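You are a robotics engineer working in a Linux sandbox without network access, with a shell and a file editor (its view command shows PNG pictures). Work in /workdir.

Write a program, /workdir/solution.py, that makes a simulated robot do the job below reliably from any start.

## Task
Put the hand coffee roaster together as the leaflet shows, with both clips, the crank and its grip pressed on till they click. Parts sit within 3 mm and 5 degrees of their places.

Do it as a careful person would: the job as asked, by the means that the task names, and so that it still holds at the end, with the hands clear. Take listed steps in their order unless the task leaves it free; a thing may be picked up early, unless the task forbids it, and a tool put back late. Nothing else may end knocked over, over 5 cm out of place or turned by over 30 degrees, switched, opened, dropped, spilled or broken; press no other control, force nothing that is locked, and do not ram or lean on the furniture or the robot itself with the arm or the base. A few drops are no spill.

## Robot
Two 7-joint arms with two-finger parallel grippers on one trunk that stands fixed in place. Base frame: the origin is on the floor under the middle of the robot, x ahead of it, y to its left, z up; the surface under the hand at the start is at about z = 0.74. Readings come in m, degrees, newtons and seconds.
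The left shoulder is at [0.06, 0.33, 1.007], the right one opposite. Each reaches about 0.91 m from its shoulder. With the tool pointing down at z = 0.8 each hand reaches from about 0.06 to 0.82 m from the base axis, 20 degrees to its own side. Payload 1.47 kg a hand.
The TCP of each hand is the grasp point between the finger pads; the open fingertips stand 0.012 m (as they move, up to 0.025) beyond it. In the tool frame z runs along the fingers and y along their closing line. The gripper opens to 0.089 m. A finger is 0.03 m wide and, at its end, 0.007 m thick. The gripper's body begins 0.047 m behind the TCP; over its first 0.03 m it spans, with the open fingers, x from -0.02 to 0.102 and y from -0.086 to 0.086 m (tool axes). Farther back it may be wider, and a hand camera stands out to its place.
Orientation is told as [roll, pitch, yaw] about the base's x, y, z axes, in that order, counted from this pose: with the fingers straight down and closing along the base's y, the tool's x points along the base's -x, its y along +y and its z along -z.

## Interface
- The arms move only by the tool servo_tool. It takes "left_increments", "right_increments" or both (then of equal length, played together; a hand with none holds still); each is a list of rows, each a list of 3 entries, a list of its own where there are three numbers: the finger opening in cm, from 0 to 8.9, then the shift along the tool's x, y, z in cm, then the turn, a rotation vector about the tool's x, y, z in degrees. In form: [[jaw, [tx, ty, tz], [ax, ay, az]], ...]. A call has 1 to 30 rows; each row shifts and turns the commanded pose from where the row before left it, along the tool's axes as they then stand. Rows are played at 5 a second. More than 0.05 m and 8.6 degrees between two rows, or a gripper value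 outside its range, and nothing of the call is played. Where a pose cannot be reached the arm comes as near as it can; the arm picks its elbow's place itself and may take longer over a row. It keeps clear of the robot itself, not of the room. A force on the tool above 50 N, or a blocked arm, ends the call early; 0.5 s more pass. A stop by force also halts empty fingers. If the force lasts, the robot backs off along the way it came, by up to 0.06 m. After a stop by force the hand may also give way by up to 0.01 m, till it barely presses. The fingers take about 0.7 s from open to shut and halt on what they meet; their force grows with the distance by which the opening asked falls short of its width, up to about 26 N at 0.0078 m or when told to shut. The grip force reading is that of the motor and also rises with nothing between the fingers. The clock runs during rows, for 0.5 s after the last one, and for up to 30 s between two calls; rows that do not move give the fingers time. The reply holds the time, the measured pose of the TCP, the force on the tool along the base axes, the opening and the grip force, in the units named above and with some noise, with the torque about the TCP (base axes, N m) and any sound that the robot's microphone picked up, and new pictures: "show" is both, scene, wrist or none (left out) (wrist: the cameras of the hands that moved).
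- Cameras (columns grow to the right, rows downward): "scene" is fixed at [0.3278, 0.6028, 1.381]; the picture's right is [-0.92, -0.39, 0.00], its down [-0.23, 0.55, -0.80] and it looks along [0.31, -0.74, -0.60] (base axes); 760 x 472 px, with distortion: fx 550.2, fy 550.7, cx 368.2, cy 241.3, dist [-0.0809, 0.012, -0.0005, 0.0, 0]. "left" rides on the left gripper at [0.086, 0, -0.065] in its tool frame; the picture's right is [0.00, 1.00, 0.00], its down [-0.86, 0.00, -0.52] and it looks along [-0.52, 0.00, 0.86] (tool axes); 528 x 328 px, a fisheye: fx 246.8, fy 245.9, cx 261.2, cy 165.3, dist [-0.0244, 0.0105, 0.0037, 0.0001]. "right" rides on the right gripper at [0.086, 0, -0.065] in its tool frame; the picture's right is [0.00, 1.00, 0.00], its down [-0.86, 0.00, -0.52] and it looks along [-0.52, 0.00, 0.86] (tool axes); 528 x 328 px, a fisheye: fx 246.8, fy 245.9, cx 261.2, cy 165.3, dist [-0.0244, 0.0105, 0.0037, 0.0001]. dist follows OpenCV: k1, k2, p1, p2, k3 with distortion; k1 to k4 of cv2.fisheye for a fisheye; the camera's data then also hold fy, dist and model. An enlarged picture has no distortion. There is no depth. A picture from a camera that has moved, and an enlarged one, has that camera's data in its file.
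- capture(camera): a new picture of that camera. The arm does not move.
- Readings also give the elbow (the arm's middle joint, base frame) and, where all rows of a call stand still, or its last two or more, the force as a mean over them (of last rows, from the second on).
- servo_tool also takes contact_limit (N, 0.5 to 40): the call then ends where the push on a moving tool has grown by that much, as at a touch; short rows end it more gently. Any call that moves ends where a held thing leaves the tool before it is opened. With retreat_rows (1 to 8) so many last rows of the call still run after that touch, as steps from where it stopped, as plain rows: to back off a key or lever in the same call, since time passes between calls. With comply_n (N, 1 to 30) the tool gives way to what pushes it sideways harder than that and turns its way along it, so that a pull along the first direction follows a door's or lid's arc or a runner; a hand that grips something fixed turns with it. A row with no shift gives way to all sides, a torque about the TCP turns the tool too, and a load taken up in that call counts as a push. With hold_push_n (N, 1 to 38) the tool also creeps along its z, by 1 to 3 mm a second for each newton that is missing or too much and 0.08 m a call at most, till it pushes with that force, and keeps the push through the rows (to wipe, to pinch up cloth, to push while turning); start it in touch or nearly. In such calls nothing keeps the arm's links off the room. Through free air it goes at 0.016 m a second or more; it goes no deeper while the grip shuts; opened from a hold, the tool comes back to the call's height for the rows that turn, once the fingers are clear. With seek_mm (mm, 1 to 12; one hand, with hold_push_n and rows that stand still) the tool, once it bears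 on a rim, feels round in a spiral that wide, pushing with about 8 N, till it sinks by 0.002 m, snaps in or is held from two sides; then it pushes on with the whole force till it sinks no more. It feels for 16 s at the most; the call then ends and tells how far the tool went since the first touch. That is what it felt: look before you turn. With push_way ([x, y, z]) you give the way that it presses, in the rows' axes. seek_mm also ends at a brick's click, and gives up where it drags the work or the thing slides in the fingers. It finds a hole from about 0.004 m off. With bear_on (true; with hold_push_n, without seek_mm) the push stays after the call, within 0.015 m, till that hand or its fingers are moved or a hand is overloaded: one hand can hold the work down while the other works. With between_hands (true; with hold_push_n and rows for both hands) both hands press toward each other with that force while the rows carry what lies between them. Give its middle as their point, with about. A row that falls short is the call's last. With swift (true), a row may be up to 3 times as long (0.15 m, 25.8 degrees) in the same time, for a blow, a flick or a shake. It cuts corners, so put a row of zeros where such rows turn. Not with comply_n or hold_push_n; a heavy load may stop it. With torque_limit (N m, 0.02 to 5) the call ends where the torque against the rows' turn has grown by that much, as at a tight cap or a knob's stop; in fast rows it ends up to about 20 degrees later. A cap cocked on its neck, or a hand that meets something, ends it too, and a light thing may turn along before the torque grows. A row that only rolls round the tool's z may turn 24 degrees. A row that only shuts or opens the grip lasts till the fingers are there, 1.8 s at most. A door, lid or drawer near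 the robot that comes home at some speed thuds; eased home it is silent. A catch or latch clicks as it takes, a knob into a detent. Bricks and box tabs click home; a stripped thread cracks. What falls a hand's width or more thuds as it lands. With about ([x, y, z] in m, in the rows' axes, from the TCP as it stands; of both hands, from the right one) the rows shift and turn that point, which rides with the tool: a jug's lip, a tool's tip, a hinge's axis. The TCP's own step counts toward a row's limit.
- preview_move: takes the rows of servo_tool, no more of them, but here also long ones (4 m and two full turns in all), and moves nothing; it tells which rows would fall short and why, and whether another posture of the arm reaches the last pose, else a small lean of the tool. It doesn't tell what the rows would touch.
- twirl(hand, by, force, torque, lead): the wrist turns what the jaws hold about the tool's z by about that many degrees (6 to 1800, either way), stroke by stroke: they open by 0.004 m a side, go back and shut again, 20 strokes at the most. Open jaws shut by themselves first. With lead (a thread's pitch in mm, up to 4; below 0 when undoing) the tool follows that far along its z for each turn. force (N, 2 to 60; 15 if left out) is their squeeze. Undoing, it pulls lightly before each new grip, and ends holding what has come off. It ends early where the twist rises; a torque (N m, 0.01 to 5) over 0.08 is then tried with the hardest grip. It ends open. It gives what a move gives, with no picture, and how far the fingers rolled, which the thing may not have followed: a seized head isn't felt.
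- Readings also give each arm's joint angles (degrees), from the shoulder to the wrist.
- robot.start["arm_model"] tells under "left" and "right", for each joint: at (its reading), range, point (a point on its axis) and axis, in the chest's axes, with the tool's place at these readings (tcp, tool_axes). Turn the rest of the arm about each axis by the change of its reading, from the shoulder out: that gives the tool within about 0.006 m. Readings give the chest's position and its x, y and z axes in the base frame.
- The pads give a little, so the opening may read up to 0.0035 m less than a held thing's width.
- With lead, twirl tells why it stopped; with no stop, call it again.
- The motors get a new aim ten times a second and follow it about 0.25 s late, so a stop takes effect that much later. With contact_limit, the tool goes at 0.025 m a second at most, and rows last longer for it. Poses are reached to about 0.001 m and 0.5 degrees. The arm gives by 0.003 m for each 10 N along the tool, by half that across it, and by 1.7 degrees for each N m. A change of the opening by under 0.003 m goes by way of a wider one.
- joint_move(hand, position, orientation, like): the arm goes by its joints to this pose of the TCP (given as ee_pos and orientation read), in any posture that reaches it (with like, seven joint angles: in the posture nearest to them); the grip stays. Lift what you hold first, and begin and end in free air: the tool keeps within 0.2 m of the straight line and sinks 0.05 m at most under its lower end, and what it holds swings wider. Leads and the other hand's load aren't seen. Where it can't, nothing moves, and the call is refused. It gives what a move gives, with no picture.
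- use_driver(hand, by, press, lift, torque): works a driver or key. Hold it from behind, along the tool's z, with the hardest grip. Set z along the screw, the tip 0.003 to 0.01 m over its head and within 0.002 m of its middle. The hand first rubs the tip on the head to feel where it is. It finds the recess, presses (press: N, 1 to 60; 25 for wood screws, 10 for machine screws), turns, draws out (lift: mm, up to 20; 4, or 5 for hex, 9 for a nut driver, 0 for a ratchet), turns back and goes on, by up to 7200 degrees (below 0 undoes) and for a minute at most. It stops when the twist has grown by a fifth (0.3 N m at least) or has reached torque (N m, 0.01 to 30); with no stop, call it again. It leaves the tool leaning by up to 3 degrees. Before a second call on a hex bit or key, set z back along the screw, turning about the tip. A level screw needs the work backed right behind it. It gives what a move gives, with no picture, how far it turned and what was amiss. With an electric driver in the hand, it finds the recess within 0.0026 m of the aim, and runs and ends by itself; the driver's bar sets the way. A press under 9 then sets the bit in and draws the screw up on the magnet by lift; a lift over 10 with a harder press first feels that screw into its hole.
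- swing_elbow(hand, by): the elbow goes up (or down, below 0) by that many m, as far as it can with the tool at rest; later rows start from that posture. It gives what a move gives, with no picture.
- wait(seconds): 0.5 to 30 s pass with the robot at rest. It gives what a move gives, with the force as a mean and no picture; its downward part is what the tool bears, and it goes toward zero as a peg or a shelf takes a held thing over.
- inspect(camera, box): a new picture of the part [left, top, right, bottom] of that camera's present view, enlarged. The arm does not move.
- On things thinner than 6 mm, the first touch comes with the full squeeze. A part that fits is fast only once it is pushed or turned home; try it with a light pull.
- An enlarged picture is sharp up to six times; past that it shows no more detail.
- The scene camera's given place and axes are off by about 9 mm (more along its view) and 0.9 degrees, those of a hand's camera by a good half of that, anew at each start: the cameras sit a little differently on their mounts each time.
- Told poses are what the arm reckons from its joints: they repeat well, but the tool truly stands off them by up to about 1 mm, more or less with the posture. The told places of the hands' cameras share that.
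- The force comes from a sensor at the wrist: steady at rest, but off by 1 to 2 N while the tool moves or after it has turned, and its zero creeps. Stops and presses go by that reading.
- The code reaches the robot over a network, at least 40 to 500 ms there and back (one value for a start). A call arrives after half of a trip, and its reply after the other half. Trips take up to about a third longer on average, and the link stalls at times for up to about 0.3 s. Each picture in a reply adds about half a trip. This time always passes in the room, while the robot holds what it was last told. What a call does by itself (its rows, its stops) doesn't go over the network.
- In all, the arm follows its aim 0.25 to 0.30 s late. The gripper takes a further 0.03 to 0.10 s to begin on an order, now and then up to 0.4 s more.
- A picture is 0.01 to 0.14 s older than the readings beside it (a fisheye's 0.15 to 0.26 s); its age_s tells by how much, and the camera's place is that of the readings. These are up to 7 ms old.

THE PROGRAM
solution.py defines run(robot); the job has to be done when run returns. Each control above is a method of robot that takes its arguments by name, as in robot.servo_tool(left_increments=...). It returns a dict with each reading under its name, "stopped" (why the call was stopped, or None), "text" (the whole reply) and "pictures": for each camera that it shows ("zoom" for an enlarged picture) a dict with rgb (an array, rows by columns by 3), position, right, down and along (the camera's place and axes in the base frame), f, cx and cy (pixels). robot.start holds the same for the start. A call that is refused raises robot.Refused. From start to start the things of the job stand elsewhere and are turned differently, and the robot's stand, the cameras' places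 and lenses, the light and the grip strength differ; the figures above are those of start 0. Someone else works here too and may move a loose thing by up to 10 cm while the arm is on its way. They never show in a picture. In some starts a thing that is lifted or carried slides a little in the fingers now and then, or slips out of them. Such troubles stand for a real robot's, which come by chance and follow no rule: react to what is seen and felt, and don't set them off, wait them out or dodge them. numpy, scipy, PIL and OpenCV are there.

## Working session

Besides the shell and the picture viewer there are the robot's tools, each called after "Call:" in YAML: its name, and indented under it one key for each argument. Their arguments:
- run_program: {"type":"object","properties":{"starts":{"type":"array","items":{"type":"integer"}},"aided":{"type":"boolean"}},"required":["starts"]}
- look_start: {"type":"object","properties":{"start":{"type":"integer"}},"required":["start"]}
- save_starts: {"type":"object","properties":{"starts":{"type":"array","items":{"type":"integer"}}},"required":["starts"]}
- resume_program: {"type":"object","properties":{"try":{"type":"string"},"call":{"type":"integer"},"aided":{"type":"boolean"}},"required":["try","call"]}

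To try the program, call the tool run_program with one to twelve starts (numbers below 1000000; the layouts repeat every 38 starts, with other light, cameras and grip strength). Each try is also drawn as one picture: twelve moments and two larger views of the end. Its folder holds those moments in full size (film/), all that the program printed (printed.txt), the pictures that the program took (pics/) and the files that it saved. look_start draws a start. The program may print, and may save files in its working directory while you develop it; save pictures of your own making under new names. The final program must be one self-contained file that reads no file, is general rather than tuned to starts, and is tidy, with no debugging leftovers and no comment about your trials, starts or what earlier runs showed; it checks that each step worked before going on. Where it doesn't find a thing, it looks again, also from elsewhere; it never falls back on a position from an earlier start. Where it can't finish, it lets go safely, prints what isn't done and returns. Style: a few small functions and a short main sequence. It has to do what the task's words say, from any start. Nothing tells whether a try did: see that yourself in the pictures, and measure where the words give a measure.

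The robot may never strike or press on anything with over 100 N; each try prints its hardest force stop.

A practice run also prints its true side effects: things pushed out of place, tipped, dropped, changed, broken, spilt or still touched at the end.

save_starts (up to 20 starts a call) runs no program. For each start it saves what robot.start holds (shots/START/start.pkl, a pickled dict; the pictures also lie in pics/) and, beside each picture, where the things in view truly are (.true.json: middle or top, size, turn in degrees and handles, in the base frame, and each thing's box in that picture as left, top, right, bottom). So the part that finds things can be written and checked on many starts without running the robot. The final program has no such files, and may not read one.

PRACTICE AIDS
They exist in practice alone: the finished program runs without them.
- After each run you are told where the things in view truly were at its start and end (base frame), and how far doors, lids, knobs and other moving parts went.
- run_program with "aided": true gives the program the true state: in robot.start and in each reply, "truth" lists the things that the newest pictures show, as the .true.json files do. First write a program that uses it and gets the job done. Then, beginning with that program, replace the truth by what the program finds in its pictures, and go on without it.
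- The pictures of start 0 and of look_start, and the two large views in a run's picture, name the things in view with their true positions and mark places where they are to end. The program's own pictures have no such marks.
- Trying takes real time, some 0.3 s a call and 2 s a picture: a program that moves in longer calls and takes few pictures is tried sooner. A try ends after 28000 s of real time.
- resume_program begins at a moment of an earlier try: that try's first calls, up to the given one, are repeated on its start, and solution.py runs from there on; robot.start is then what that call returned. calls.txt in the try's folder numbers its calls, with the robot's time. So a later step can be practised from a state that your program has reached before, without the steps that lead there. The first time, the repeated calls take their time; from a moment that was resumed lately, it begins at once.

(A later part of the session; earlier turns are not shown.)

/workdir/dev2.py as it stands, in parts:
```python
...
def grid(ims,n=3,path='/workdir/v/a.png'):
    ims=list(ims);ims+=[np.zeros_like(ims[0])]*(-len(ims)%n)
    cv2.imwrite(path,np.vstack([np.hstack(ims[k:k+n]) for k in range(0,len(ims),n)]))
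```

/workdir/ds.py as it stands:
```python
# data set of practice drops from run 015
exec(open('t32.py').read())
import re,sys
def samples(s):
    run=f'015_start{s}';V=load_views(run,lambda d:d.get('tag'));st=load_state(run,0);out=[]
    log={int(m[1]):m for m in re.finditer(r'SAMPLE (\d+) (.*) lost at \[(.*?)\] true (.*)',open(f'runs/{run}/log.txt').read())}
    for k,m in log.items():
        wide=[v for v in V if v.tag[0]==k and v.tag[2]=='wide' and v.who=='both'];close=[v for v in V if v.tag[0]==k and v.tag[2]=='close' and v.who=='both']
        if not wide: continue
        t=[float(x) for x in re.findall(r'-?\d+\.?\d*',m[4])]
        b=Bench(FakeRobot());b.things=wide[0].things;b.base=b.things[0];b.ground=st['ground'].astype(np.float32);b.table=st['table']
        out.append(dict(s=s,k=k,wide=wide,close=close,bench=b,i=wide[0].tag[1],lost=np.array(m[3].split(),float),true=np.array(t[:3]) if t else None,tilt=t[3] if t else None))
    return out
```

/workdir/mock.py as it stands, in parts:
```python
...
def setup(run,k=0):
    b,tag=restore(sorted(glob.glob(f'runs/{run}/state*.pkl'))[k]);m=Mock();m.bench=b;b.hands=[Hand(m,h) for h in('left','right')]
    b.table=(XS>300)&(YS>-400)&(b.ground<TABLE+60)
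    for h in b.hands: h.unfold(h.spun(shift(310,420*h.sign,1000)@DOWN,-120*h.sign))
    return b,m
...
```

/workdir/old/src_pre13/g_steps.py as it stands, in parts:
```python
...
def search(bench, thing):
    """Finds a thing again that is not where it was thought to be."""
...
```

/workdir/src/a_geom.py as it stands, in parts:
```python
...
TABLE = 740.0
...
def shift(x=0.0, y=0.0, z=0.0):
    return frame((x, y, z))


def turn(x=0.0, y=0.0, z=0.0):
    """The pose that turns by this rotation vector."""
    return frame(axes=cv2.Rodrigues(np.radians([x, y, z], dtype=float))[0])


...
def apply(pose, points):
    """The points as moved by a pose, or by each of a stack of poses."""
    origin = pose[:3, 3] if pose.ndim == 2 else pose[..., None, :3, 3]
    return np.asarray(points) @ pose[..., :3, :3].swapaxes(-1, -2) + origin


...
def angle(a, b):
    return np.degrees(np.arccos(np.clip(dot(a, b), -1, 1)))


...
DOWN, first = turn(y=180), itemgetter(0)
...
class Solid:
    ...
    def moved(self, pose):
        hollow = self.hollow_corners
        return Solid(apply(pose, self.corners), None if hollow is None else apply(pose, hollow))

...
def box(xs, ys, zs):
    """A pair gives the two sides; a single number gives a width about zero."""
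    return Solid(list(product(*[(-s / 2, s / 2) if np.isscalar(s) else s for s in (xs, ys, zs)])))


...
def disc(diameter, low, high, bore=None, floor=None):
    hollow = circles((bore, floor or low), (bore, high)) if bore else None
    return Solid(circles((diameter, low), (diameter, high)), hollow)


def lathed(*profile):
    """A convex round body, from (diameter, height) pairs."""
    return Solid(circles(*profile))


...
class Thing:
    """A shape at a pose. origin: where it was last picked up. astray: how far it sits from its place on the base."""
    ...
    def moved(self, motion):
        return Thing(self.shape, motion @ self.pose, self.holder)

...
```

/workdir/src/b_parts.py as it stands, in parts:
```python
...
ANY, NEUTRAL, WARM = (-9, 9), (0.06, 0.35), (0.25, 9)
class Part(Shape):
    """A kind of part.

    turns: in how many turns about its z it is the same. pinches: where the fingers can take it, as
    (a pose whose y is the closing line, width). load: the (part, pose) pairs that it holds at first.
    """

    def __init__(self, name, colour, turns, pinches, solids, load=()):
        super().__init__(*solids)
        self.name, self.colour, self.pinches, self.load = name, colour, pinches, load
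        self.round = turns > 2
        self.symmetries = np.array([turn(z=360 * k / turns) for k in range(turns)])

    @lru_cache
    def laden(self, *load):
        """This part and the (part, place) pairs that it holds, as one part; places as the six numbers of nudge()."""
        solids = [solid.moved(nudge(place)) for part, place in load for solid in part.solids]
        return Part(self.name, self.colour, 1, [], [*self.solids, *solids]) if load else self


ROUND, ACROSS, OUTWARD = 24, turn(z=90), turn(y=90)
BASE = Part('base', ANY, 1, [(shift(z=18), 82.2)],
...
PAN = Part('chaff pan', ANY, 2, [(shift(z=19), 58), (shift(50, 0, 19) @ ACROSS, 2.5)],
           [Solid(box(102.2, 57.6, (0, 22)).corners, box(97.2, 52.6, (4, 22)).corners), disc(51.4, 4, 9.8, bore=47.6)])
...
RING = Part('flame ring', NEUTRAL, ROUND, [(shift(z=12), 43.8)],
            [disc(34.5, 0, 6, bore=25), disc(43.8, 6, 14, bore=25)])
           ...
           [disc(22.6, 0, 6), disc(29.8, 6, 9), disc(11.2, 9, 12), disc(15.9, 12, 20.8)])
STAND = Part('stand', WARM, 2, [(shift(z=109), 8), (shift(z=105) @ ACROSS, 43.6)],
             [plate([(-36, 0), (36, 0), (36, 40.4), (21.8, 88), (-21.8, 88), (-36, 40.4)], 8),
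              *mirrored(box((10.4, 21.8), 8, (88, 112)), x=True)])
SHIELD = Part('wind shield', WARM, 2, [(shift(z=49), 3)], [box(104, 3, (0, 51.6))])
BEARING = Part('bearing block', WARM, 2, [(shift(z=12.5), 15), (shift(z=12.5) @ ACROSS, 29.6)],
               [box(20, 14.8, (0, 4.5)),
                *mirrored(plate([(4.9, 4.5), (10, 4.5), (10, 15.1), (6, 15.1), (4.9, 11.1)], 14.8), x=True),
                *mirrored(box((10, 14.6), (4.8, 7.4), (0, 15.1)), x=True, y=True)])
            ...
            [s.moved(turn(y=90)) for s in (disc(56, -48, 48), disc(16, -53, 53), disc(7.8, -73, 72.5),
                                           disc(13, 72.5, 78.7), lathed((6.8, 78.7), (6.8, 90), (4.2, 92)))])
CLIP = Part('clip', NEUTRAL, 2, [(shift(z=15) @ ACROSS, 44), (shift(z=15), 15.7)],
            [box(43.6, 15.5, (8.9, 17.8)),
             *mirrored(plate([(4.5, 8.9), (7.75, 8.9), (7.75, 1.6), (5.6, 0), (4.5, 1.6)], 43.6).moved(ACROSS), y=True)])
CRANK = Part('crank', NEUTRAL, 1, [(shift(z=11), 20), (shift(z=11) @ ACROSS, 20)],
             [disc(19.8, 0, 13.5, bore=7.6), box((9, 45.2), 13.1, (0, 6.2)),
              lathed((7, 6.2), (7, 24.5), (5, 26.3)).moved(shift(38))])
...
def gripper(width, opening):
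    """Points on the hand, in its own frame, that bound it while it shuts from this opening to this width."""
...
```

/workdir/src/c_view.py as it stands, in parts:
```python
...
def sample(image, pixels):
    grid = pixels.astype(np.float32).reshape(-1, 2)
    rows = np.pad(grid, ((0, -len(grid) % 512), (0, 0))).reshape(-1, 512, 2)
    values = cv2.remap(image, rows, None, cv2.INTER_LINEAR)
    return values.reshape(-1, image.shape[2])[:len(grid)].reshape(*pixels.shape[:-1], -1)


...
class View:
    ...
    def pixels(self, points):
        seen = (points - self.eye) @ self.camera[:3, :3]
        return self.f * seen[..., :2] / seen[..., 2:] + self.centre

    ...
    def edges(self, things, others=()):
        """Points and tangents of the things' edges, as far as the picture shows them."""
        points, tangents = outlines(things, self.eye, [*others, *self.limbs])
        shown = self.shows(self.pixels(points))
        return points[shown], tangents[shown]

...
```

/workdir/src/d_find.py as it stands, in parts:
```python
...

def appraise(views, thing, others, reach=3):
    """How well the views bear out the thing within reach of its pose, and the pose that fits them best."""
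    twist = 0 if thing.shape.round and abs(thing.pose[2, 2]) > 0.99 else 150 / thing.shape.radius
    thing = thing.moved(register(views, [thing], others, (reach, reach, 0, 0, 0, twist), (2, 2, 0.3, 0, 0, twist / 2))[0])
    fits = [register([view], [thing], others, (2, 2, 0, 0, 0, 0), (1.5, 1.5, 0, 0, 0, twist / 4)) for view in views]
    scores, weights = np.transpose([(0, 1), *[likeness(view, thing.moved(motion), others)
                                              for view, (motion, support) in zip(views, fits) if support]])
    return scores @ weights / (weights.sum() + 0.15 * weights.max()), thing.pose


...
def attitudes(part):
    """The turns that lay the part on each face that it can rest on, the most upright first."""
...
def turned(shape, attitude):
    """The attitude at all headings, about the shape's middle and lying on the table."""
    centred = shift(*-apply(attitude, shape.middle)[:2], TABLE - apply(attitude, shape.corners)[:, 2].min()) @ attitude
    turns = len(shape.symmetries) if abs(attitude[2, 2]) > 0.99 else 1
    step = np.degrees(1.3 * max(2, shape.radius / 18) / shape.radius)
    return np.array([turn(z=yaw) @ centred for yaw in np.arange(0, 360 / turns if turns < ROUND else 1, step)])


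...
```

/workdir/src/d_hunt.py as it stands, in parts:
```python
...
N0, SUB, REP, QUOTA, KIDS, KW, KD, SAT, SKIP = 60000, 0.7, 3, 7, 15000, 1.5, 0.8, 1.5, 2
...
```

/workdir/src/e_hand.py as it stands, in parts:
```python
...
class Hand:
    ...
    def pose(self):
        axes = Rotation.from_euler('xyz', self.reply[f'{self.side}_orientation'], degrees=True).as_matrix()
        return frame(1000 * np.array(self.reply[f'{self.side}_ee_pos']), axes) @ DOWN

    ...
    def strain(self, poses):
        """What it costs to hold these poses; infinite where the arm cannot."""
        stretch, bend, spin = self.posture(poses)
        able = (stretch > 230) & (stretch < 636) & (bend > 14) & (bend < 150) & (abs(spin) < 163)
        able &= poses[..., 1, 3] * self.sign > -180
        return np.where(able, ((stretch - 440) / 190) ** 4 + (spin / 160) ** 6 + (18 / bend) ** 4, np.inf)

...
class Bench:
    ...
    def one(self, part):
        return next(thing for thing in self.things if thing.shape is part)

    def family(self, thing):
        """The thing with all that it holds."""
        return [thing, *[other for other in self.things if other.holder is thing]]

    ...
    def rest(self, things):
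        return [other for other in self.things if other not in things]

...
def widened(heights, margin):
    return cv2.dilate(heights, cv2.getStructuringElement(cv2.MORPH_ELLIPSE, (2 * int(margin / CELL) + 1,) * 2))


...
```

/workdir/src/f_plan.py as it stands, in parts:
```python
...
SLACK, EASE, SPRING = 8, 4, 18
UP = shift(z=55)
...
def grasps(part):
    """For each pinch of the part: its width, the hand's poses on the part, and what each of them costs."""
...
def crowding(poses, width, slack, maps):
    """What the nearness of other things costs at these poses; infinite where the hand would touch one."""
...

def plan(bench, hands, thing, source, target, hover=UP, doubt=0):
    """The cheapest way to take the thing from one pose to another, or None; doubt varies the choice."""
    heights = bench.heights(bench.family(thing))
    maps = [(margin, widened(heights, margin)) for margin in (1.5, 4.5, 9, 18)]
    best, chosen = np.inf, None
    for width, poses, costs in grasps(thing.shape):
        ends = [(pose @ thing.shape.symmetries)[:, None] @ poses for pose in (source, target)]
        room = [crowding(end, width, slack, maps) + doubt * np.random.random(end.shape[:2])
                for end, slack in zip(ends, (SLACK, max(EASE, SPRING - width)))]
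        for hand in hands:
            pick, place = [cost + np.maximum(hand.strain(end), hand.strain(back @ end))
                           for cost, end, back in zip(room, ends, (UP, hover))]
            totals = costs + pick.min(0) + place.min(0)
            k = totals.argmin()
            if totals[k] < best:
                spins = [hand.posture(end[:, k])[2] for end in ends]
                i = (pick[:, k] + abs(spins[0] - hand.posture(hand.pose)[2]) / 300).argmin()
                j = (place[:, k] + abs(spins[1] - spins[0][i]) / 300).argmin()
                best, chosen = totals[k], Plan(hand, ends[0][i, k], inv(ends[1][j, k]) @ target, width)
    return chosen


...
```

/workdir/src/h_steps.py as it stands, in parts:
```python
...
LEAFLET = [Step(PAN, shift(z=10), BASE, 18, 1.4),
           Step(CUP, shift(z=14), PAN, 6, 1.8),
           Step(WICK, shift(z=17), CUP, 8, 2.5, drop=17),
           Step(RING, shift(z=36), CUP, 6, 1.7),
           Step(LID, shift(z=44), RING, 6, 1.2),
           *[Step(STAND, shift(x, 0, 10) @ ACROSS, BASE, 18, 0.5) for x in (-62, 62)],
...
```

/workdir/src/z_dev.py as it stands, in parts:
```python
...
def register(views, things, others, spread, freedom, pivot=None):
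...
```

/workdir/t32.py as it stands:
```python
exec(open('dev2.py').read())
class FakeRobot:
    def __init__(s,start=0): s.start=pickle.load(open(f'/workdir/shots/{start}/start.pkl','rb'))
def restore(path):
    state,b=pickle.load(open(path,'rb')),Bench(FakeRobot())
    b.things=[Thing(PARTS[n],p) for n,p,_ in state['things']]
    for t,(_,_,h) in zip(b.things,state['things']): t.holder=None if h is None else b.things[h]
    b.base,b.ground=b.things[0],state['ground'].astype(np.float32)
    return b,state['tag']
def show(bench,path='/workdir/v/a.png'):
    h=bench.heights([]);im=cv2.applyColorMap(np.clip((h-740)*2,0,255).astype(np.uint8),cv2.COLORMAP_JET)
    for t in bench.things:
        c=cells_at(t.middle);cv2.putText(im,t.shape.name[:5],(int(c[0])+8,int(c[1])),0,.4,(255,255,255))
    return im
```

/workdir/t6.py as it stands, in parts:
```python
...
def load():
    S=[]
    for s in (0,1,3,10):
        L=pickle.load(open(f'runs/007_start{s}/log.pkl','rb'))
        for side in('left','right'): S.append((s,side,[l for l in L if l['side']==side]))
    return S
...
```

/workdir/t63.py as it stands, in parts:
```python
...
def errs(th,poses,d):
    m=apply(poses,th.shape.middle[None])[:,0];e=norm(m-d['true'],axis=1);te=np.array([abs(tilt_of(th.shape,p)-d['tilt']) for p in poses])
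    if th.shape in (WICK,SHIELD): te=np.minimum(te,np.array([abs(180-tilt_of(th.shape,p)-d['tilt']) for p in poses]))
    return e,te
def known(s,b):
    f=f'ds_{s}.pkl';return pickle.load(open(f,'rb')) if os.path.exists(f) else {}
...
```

```bash
cd /workdir && python3 - <<'E'
p='/workdir/src/d_find.py';s=open(p).read()
old=s[s.index("def appraise("):s.index("    fits = [register([view]")]
new='''def appraise(views, thing, others, reach=3, tilt=0):
    """How well the views bear out the thing within reach of its pose, and the pose that fits them best."""
    twist = 0 if thing.shape.round and abs(thing.pose[2, 2]) > 0.99 else 150 / thing.shape.radius
    spread, freedom = (reach, reach, 0, 0, 0, twist), (2, 2, 0.3 + tilt / 3, tilt, tilt, twist / 2)
    thing = thing.moved(register(views, [thing], others, spread, freedom)[0])
'''
s=s.replace(old,new)
open(p,'w').write(s)
p='/workdir/src/d_hunt.py';s=open(p).read()
s=s.replace('''

N0, SUB''','''

def distinct(shape, poses, apart):
    """The poses without those that are nearly the same as an earlier one."""
    points, kept = apply(poses[:, None] @ shape.symmetries, shape.props), []
    for k, some in enumerate(points):
        if all(norm(some - points[j, 0], axis=-1).max(1).min() > apart for j in kept):
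            kept.append(k)
    return poses[kept]


N0, SUB''')
open(p,'w').write(s)
E
cat > t64.py <<'E'
LIB=1;exec(open('t63.py').read())
bad=0;n=0;out={}
for s in map(int,sys.argv[1:]):
    res,H=known(s,None);done=[]
    for d in samples(s):
        b=d['bench'];th=b.things[d['i']]
        for i in done:
            if i in res: b.things[i].pose=res[i]
        done.append(d['i'])
        if (d['k'],10) not in H: continue
        t0=time.process_time();others=b.rest([th]);poses=H[d['k'],10][0]
        c=distinct(th.shape,poses,0.3*th.shape.radius)[:10]
        f=sorted((appraise(d['close'],Thing(th.shape,p),others,2,5) for p in c),key=first,reverse=True)
        P=np.array([p for _,p in f]);e,te=errs(th,P,d);ok=np.flatnonzero((e<4)&(te<10));out[d['k']]=f
        no=np.flatnonzero((e>6)|(te>25))
        print('OK ' if len(ok) and ok[0]==0 else 'BAD',s,d['k'],th.shape.name[:7],f"z{d['true'][2]-740:.0f} t{d['tilt']:.0f} top {f[0][0]:.2f} e {e[0]:.1f} {te[0]:.0f}",f"true {f[ok[0]][0]:.2f}" if len(ok) else 'none',f"false {f[no[0]][0]:.2f} e {e[no[0]]:.0f} {te[no[0]]:.0f}" if len(no) else '','cpu %.0f'%(time.process_time()-t0),flush=True)
    pickle.dump(out,open(f'ap_{s}.pkl','wb'));out={}
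E
export OMP_NUM_THREADS=1 OPENBLAS_NUM_THREADS=1; (timeout 330 python3 t64.py 12 0 2 9 15 18 > o1.txt 2>&1 &) ; timeout 330 python3 t64.py 16 5 10 13 17 19 > o2.txt 2>&1; sleep 5; cat o1.txt o2.txt | grep -c OK;  cat o1.txt o2.txt | grep -v OK; cat o1.txt o2.txt | grep OK | awk '{for(i=1;i<=NF;i++) if($i=="top") t=$(i+1); for(i=1;i<=NF;i++) if($i=="false") f=$(i+1); printf "%s %.2f/%.2f; ", substr($4,1,4), t, f}'
```

```text
98
BAD 12 3 flame r z43 t0 top 0.36 e 3.1 15 none false 0.31 e 2 173 cpu 2
BAD 0 0 chaff p z11 t0 top 0.58 e 1.2 180 true 0.51 false 0.58 e 1 180 cpu 2
BAD 0 1 burner  z24 t0 top 0.84 e 1.0 180 true 0.72 false 0.84 e 1 180 cpu 2
BAD 0 9 bearing z36 t0 top 0.29 e 0.6 170 none false 0.29 e 1 170 cpu 4
BAD 2 1 burner  z28 t0 top 0.73 e 1.1 179 true 0.62 false 0.73 e 1 179 cpu 3
BAD 2 10 bearing z8 t180 top 0.30 e 2.2 13 true 0.30 false 0.29 e 4 170 cpu 4
BAD 2 12 clip z9 t180 top 0.38 e 3.7 44 none false 0.38 e 4 44 cpu 4
BAD 16 10 bearing z129 t57 top 0.20 e 93.2 110 none false 0.20 e 93 110 cpu 3
BAD 16 13 clip z47 t112 top 0.29 e 4.5 77 true 0.29 false 0.29 e 5 77 cpu 3
BAD 5 7 wind sh z32 t3 top 0.48 e 7.4 11 none false 0.48 e 7 11 cpu 2
BAD 10 3 flame r z43 t0 top 0.34 e 1.3 19 none false 0.28 e 11 162 cpu 3
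BAD 13 0 chaff p z36 t3 top 0.71 e 1.3 174 true 0.53 false 0.71 e 1 174 cpu 3
BAD 13 1 burner  z35 t16 top 0.40 e 10.3 147 none false 0.40 e 10 147 cpu 3
BAD 13 4 snuffer z38 t30 top 0.31 e 2.0 18 none false 0.27 e 5 109 cpu 3
BAD 17 12 clip z32 t153 top 0.55 e 1.2 124 true 0.41 false 0.55 e 1 124 cpu 4
chaf 0.64/0.55; burn 0.64/0.47; wick 0.64/0.22; snuf 0.65/0.40; stan 0.48/0.26; stan 0.62/0.32; wind 0.37/0.27; wind 0.62/0.39; bear 0.50/0.26; bear 0.53/0.49; drum 0.46/0.22; clip 0.47/0.31; clip 0.58/0.37; cran 0.42/0.25; wick 0.64/0.19; flam 0.57/0.43; snuf 0.47/0.27; wind 0.74/0.14; wind 0.52/0.14; bear 0.60/0.53; drum 0.51/0.53; clip 0.44/0.32; clip 0.51/0.25; cran 0.38/0.23; wick 0.63/0.50; flam 0.38/0.26; snuf 0.66/0.32; stan 0.63/0.19; wind 0.62/0.34; wind 0.58/0.37; bear 0.51/0.34; drum 0.44/0.19; clip 0.49/0.25; drum 0.42/0.17; clip 0.51/0.29; clip 0.59/0.34; cran 0.34/0.24; wick 0.69/0.41; flam 0.57/0.34; snuf 0.60/0.22; stan 0.60/0.21; stan 0.52/0.27; wind 0.73/0.28; wind 0.66/0.36; bear 0.58/0.50; bear 0.50/0.42; clip 0.38/0.31; clip 0.39/0.24; cran 0.34/0.24; wind 0.53/0.37; wind 0.64/0.30; stan 0.56/0.38; wind 0.73/0.30; wind 0.62/0.40; bear 0.52/0.30; clip 0.45/0.35; cran 0.51/0.32; stan 0.60/0.32; stan 0.48/0.26; wind 0.60/0.41; bear 0.42/0.35; bear 0.57/0.52; drum 0.48/0.18; clip 0.52/0.33; clip 0.47/0.33; cran 0.39/0.26; snuf 0.72/0.29; stan 0.67/0.28; stan 0.61/0.20; wind 0.65/0.26; wind 0.64/0.26; bear 0.52/0.43; clip 0.54/0.37; clip 0.48/0.27; cran 0.53/0.25; wick 0.75/0.23; flam 0.40/0.24; stan 0.66/0.34; wind 0.70/0.44; wind 0.72/0.31; bear 0.45/0.40; bear 0.58/0.53; clip 0.53/0.28; clip 0.50/0.33; cran 0.35/0.21; stan 0.62/0.18; stan 0.61/0.32; wind 0.57/0.19; bear 0.48/0.33; bear 0.53/0.46; cran 0.44/0.24; wind 0.68/0.18; wind 0.76/0.54; bear 0.58/0.47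; bear 0.49/0.31; clip 0.59/0.36; clip 0.41/0.31; cran 0.42/0.22; 
```

```bash
cd /workdir && cat > t65.py <<'E'
LIB=1;exec(open('t63.py').read())
R=[]
for s in (12,0,2,9,15,18,16,5,10,13,17,19):
    res,H=known(s,None);A=pickle.load(open(f'ap_{s}.pkl','rb'));done=[]
    for d in samples(s):
        b=d['bench'];th=b.things[d['i']]
        for i in done:
            if i in res: b.things[i].pose=res[i]
        done.append(d['i'])
        if d['k'] not in A: continue
        f=A[d['k']];P=np.array([p for _,p in f]);e,te=errs(th,P,d)
        N=np.array([sum(len(v.edges([Thing(th.shape,p)],b.rest([th]))[0]) for v in d['close']) for p in P])
        R.append((s,d['k'],th.shape.name,np.array([x for x,_ in f]),N,(e<4.5)&(te<20)))
pickle.dump(R,open('R.pkl','wb'))
for a,m in ((0,0),(.3,0),(.5,0),(.7,0),(1,0),(1,.15),(1,.25),(.5,.15)):
    bad=[f'{s}:{k}{n[:4]}' for s,k,n,sc,N,ok in R if ok.any() and not ok[((sc-m)*N**a).argmax()]]
    print(a,m,len(bad),bad)
for s,k,n,sc,N,ok in R:
    if n[:4] in('chaf','burn','flam') and ok.any(): print(s,k,n,sc[:3],N[:3],ok[:3])
E
export OMP_NUM_THREADS=1 OPENBLAS_NUM_THREADS=1; timeout 400 python3 t65.py
```

```text
0 0 7 ['0:0chaf', '0:1burn', '0:9bear', '2:1burn', '16:13clip', '13:0chaf', '17:12clip']
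0.3 0 4 ['0:9bear', '2:10bear', '13:4snuf', '17:12clip']
0.5 0 5 ['12:3flam', '0:9bear', '2:10bear', '13:4snuf', '17:12clip']
0.7 0 4 ['12:3flam', '0:9bear', '2:10bear', '13:4snuf']
1 0 6 ['12:3flam', '0:3flam', '0:9bear', '2:10bear', '10:3flam', '13:4snuf']
1 0.15 4 ['12:3flam', '0:9bear', '2:10bear', '13:4snuf']
1 0.25 2 ['0:9bear', '17:12clip']
0.5 0.15 2 ['0:9bear', '17:12clip']
12 0 chaff pan [0.64 0.55 0.53] [2666  957  923] [ True False False]
12 1 burner cup [0.64 0.47 0.4 ] [1061  576  594] [ True False False]
12 3 flame ring [0.36 0.35 0.31] [1049 1030 1464] [ True  True False]
0 0 chaff pan [0.58 0.51 0.31] [ 897 2818 1012] [False  True False]
0 1 burner cup [0.84 0.72 0.35] [499 970 599] [False  True False]
0 3 flame ring [0.57 0.43 0.34] [1119 1547 1089] [ True False False]
2 1 burner cup [0.73 0.62 0.37] [497 957 625] [False  True False]
2 3 flame ring [0.38 0.28 0.26] [1105 1113 1580] [ True  True False]
15 3 flame ring [0.57 0.34 0.26] [1053 1525 1127] [ True False False]
10 3 flame ring [0.34 0.33 0.28] [1034 1068  774] [ True  True False]
13 0 chaff pan [0.71 0.53 0.45] [ 933 2850  937] [False  True False]
13 3 flame ring [0.4  0.26 0.24] [1116 1113 1581] [ True  True False]
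```

```bash
cd /workdir
python3 - <<'E'
import re,glob,collections,numpy as np
D=collections.defaultdict(list)
for f in glob.glob('/workdir/runs/01[345]_start*/log.txt'):
    L=open(f).read().split('\n')
    for i,l in enumerate(L):
        m=re.search(r'plan (.*) (left|right) w',l)
        if m:
            for j in range(i,min(i+14,len(L)-1)):
                a=re.search(r'F \[(.*?)\] gap (\S+) (\S+)',L[j]);b=re.search(r'F \[(.*?)\] gap (\S+)',L[j+1])
                if a and b and float(a[3])>15 and float(b[2])>1:
                    D[m[1]].append(float(a[1].split()[2])-float(b[1].split()[2]));break
for k,v in D.items(): print(k,len(v),np.median(v).round(2))
E
```

```text
base 12 14.35
chaff pan 21 1.4
burner cup 22 0.9
wick 24 0.3
flame ring 22 0.8
snuffer lid 19 0.4
stand 36 1.6
wind shield 36 0.95
bearing block 39 0.6
drum 18 1.95
clip 38 0.5
crank 22 0.4
grip 15 0.2
```

```bash
cd /workdir && cat > t66.py <<'E'
LIB=1;exec(open('t63.py').read())
ims=[]
for s,k in ((5,8),(13,7),(2,8)):
    A=pickle.load(open(f'ap_{s}.pkl','rb'));d=[d for d in samples(s) if d['k']==k][0];p=A[k][0][1];v=d['close'][0]
    xs,zs=np.meshgrid(np.arange(-60,60,.25),np.arange(60,-8,-.25));side=1.5*np.sign(p[2,1])
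    ims.append(sample(v.picture['rgb'][...,::-1].copy(),v.pixels(apply(p,np.dstack([xs,0*xs+side,zs])))));print(p[:3,:3].round(1).tolist())
grid(ims,3)
E
export OMP_NUM_THREADS=1 OPENBLAS_NUM_THREADS=1; timeout 400 python3 t66.py; grep -h "plan stand" runs/01[345]*/log.txt | awk '{print $8}' | sort | uniq -c
```

```text
[[-0.7, -0.0, 0.7], [-0.7, 0.0, -0.7], [0.0, -1.0, -0.0]]
[[-0.0, -0.0, 1.0], [-1.0, -0.0, -0.0], [0.0, -1.0, -0.0]]
[[1.0, -0.0, -0.1], [0.1, 0.0, 1.0], [-0.0, -1.0, 0.0]]
     24 43.6
     16 8
```

View /workdir/v/a.png

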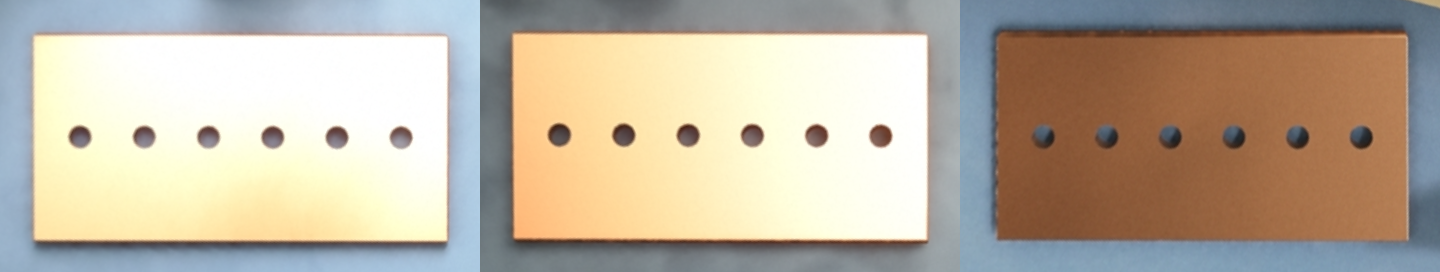

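```bash
cd /workdir && cp -r src old/src_015 && python3 - <<'E'
p='/workdir/src/b_parts.py';s=open(p).read()
s=s.replace('''    (a pose whose y is the closing line, width). load: the (part, pose) pairs that it holds at first.
    """

    def __init__(self, name, colour, turns, pinches, solids, load=()):
        super().__init__(*solids)
        self.name, self.colour, self.pinches, self.load = name, colour, pinches, load
''','''    (a pose whose y is the closing line, width). load: the (part, pose) pairs that it holds at first.
    flips: other motions after which its model is the same.
    """

    def __init__(self, name, colour, turns, pinches, solids, load=(), flips=()):
        super().__init__(*solids)
        self.name, self.colour, self.pinches, self.load, self.flips = name, colour, pinches, load, [np.eye(4), *flips]
''')
s=s.replace("ROUND, ACROSS, OUTWARD = 24, turn(z=90), turn(y=90)","ROUND, ACROSS, OUTWARD, ENDWISE = 24, turn(z=90), turn(y=90), turn(x=90)")
s=s.replace("[(shift(z=109), 8), (shift(z=105) @ ACROSS, 43.6)],","[(shift(z=109), 8), (shift(z=105) @ ACROSS, 43.6), (shift(z=32) @ ACROSS, 72)],")
s=s.replace('''SHIELD = Part('wind shield', WARM, 2, [(shift(z=49), 3)], [box(104, 3, (0, 51.6))])''','''SHIELD = Part('wind shield', WARM, 2, [(shift(z=49), 3), (shift(34, 0, 25.8) @ ENDWISE, 51.6)],
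              [box(104, 3, (0, 51.6)), *[disc(5.8, -1.5, 1.5).moved(shift(x, 0, 25.8) @ ENDWISE) for x in range(-40, 41, 16)]],
              flips=[shift(z=51.6) @ turn(x=180)])''')
s=s.replace('''lathed((6.8, 78.7), (6.8, 90), (4.2, 92)))])''','''lathed((6.8, 78.7), (6.8, 90), (4.2, 92)))],
            flips=[turn(x=roll) for roll in range(360)])''')
s=s.replace("[(shift(z=11), 20), (shift(z=11) @ ACROSS, 20)],","[(shift(z=11), 20), (shift(z=11) @ ACROSS, 20), (shift(17.6, 0, 3) @ ACROSS, 55)],")
open(p,'w').write(s)

p='/workdir/src/f_plan.py';s=open(p).read()
old=s[s.index("def plan("):s.index("        for hand in hands:")]
new='''def obstacles(bench, thing, pose):
    """Charts of the heights of all else, widened by several margins; beside a flat thing the fingers may feel for the table."""
    heights = bench.heights(bench.family(thing))
    heights[heights < TABLE + 2] = min(TABLE + 1.5, apply(pose, thing.shape.corners)[:, 2].max() - 10)
    return [(margin, widened(heights, margin)) for margin in (1.5, 4.5, 9, 18)]


def leverage(poses, middle):
    """What it costs that a weight at this middle would turn between the fingers at these poses."""
    return abs(np.cross(middle - apply(poses, [(0, 0, 20)])[..., 0, :], poses[..., :3, 1])[..., 2]) / 20


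def plan(bench, hands, thing, source, target, hover=UP, doubt=0):
    """The cheapest way to take the thing from one pose to another, or None; doubt varies the choice."""
    maps, best, chosen = obstacles(bench, thing, source), np.inf, None
    for width, poses, costs in grasps(thing.shape):
        ends = [(pose @ thing.shape.symmetries)[:, None] @ poses for pose in (source, target)]
        room = [crowding(end, width, slack, maps) + doubt * np.random.random(end.shape[:2])
                for end, slack in zip(ends, (SLACK, max(EASE, SPRING - width)))]
        room[0] += leverage(ends[0], apply(source, thing.shape.middle))
'''
s=s.replace(old,new)
open(p,'w').write(s)
E
cat > t67.py <<'E'
# relay planning from each stable attitude, in the open
exec(open('mock.py').read().split("if __name__")[0])
b,m=setup('011_start14',0);names=sys.argv[1:]
for step in LEAFLET:
    part=step.part
    if part.name[:4] not in names: continue
    names.remove(part.name[:4]);th=b.one(part);keep=th.pose;th.holder=None
    t0=time.time();print(part.name,[len(p) for _,p,_ in grasps(part)],'%.0fs'%(time.time()-t0))
    A=attitudes(part)
    for i,a in enumerate(A):
        th.pose=shift(450,-200)@turn(z=30)@turned(part,a)[0];row=[]
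        b.things=[b.base,th]
        for c in A:
            ok=0
            for yaw in range(0,360,45):
                ok+=plan(b,b.hands,th,th.pose,shift(450,-200)@turn(z=yaw)@turned(part,c)[0]) is not None
                if ok: break
            row.append(ok)
        print('  ',i,a[2,:3].round(2),row)
    b,m=setup('011_start14',0)
E
export OMP_NUM_THREADS=1 OPENBLAS_NUM_THREADS=1; (timeout 400 python3 t67.py chaf burn wick flam snuf grip > o1.txt 2>&1 &); timeout 400 python3 t67.py stan wind bear clip cran > o2.txt 2>&1; sleep 10; cat o1.txt o2.txt
```

```text
Traceback (most recent call last):
  File "/workdir/t67.py", line 2, in <module>
    exec(open('mock.py').read().split("if __name__")[0])
    ~~~~^^^^^^^^^^^^^^^^^^^^^^^^^^^^^^^^^^^^^^^^^^^^^^^^
  File "<string>", line 2
    exec(open('t32.py').read().split("
                                     ^
SyntaxError: unterminated string literal (detected at line 2)
Traceback (most recent call last):
  File "/workdir/t67.py", line 2, in <module>
    exec(open('mock.py').read().split("if __name__")[0])
    ~~~~^^^^^^^^^^^^^^^^^^^^^^^^^^^^^^^^^^^^^^^^^^^^^^^^
  File "<string>", line 2
    exec(open('t32.py').read().split("
                                     ^
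SyntaxError: unterminated string literal (detected at line 2)
```

```bash
cd /workdir && sed -i "2s/.*/exec(open('t32.py').read())/" mock.py && export OMP_NUM_THREADS=1 OPENBLAS_NUM_THREADS=1; (timeout 300 python3 t67.py chaf burn wick flam snuf grip > o1.txt 2>&1 &); timeout 300 python3 t67.py stan wind bear clip cran > o2.txt 2>&1; sleep 10; cat o1.txt o2.txt
```

```text
stand [866, 475, 891] 1s
   0 [0. 0. 1.] [1, 0, 1, 0]
   1 [0. 1. 0.] [1, 1, 0, 1]
   2 [ 0.98  0.   -0.19] [0, 0, 1, 1]
   3 [-0.  0. -1.] [0, 0, 1, 1]
wind shield [1084, 894] 1s
   0 [0. 0. 1.] [1, 0, 1, 0]
   1 [-0. -1.  0.] [0, 1, 1, 0]
   2 [1. 0. 0.] [1, 0, 1, 1]
   3 [-0.  0. -1.] [0, 0, 1, 1]
bearing block [934, 850] 1s
   0 [0. 0. 1.] [1, 1, 0, 0]
   1 [1. 0. 0.] [0, 1, 0, 1]
   2 [0. 1. 0.] [0, 0, 1, 0]
   3 [-0.  0. -1.] [0, 1, 0, 1]
clip [888, 1020] 0s
   0 [0. 0. 1.] [1, 0, 1, 0]
   1 [0. 1. 0.] [0, 1, 0, 0]
   2 [1. 0. 0.] [0, 0, 1, 1]
   3 [-0.  0. -1.] [0, 0, 1, 1]
crank [1594, 18, 1594] 1s
   0 [0. 0. 1.] [1, 0, 0, 0, 0, 0]
   1 [-0.07  1.   -0.  ] [0, 1, 0, 0, 0, 0]
   2 [-0.07 -1.   -0.  ] [0, 0, 1, 0, 0, 0]
   3 [-0.98  0.   -0.2 ] [1, 0, 0, 1, 0, 0]
   4 [-0.11 -0.97 -0.2 ] [0, 0, 0, 0, 1, 0]
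   5 [-0.11  0.97 -0.2 ] [0, 0, 0, 0, 0, 1]
```

```bash
cd /workdir && cat o1.txt; pkill -f t67.py; python3 - <<'E'
s=open('t67.py').read()
s=s.replace('''            ok=0
            for yaw in range(0,360,45):
                ok+=plan(b,b.hands,th,th.pose,shift(450,-200)@turn(z=yaw)@turned(part,c)[0]) is not None
                if ok: break
''','''            ok='-'
            for up,yaw in product((0,5,10),range(0,360,90)):
                if plan(b,b.hands,th,th.pose,shift(450,-200,up)@turn(z=yaw)@turned(part,c)[0]): ok=up;break
''').replace("for c in A:","for c in (A[:1] if abs(a[2,2]+1)>.3 else A[:-1]):").replace("for i,a in enumerate(A):","for i,a in list(enumerate(A))[1:]:")
open('t67.py','w').write(s)
E
export OMP_NUM_THREADS=1 OPENBLAS_NUM_THREADS=1; (timeout 200 python3 -u t67.py chaf burn wick flam snuf grip > o1.txt 2>&1 &); timeout 200 python3 -u t67.py stan bear clip cran > o2.txt 2>&1; sleep 60; cat o1.txt o2.txt
```

```text
chaff pan [1073, 191] 1s
   1 [1. 0. 0.] ['-']
   2 [0. 1. 0.] [0]
   3 [-0.  0. -1.] ['-', 0, '-']
burner cup [874] 0s
   1 [1.   0.08 0.  ] [0]
   2 [-0.  0. -1.] ['-', 0]
wick [820] 0s
   1 [0.91 0.07 0.42] [0]
   2 [ 0.38 -0.92 -0.  ] [0]
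   3 [-0.  0. -1.] ['-', '-', 5]
flame ring [784] 0s
   1 [ 0.38 -0.92  0.  ] [0]
   2 [-0.  0. -1.] ['-', '-']
snuffer lid [118] 0s
   1 [-0.07 -0.86  0.51] [0]
stand [866, 475, 891] 1s
   1 [0. 1. 0.] [0]
   2 [ 0.98  0.   -0.19] ['-']
   3 [-0.  0. -1.] ['-', 5, 0]
bearing block [934, 850] 1s
   1 [1. 0. 0.] ['-']
   2 [0. 1. 0.] [10]
   3 [-0.  0. -1.] ['-', 0, 10]
clip [888, 1020] 1s
   1 [0. 1. 0.] [5]
   2 [1. 0. 0.] ['-']
   3 [-0.  0. -1.] ['-', 10, 0]
crank [1594, 18, 1594] 2s
   1 [-0.07  1.   -0.  ] ['-']
   2 [-0.07 -1.   -0.  ] ['-']
   3 [-0.98  0.   -0.2 ] [0]
   4 [-0.11 -0.97 -0.2 ] ['-']
   5 [-0.11  0.97 -0.2 ] ['-']
```

```bash
cd /workdir && pkill -f t67.py; cat > t68.py <<'E'
exec(open('mock.py').read().split("if __name__")[0])
b,m=setup('011_start14',0)
def test(part,i,j):
    th=b.one(part);th.holder=None;keep=b.things;b.things=[b.base,th];A=attitudes(part)
    src=shift(450,-200)@turn(z=30)@turned(part,A[i])[0];maps=obstacles(b,th,src);out=[]
    for lean in (0,15,25):
        best=(99,)
        for w,poses,costs in grasps(part):
            G=part.symmetries[:,None]@poses;c=crowding(src@G,w,SLACK,maps)+np.minimum(*[h.strain(src@G) for h in b.hands]);ok=np.isfinite(c).any(0)
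            if not ok.any(): continue
            for ax in ((1,0),(-1,0),(0,1),(0,-1))[:4 if lean else 1]:
                dst=shift(450,-200)@turned(part,turn(*lean*np.array(ax))@A[j])[0]
                E=(dst@part.symmetries[:,None]@poses[ok]).reshape(-1,4,4);E=E[E[:,2,2]<-.1]
                if not len(E): continue
                need=(TABLE+2.3-apply(E,gripper(w,w+4))[...,2].min(1)).clip(0)
                st=np.min([b.hands[1].strain(shift(450,-200)@turn(z=y)@shift(-450,200)@E) for y in range(0,360,45)],0)
                need[np.isinf(st)]=99;k=need.argmin();best=min(best,(round(need[k],1),w,int(angle(E[k,:3,2],np.array([0,0,-1])))))
        out.append(best)
    print(part.name,i,'->',j,[tuple(map(float,o)) for o in out]);b.things=keep
for a in ((CRANK,1,0),(CRANK,4,0),(BEARING,1,0),(BEARING,2,0),(CLIP,1,0),(CLIP,2,0),(CLIP,3,1),(RING,2,1),(PAN,3,2),(PAN,1,0),(STAND,2,0)): test(*a)
E
export OMP_NUM_THREADS=1 OPENBLAS_NUM_THREADS=1; timeout 300 python3 t68.py
```

```text
crank 1 -> 0 [(99.0,), (4.6, 55.0, 74.0), (3.2, 55.0, 64.0)]
crank 4 -> 0 [(99.0,), (99.0,), (10.9, 55.0, 75.0)]
bearing block 1 -> 0 [(2.3, 15.0, 80.0), (0.0, 15.0, 65.0), (0.0, 15.0, 55.0)]
bearing block 2 -> 0 [(3.4, 29.6, 80.0), (0.0, 29.6, 65.0), (0.0, 29.6, 25.0)]
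clip 1 -> 0 [(1.1, 44.0, 80.0), (0.0, 44.0, 35.0), (0.0, 44.0, 34.0)]
clip 2 -> 0 [(0.0, 15.7, 80.0), (0.0, 15.7, 65.0), (0.0, 15.7, 55.0)]
clip 3 -> 1 [(6.8, 44.0, 70.0), (0.0, 44.0, 75.0), (0.0, 44.0, 65.0)]
flame ring 2 -> 1 [(99.0,), (99.0,), (99.0,)]
chaff pan 3 -> 2 [(99.0,), (0.0, 2.5, 75.0), (0.0, 2.5, 65.0)]
chaff pan 1 -> 0 [(0.0, 58.0, 80.0), (0.0, 58.0, 65.0), (0.0, 58.0, 55.0)]
stand 2 -> 0 [(99.0,), (0.0, 8.0, 74.0), (0.0, 8.0, 64.0)]
```

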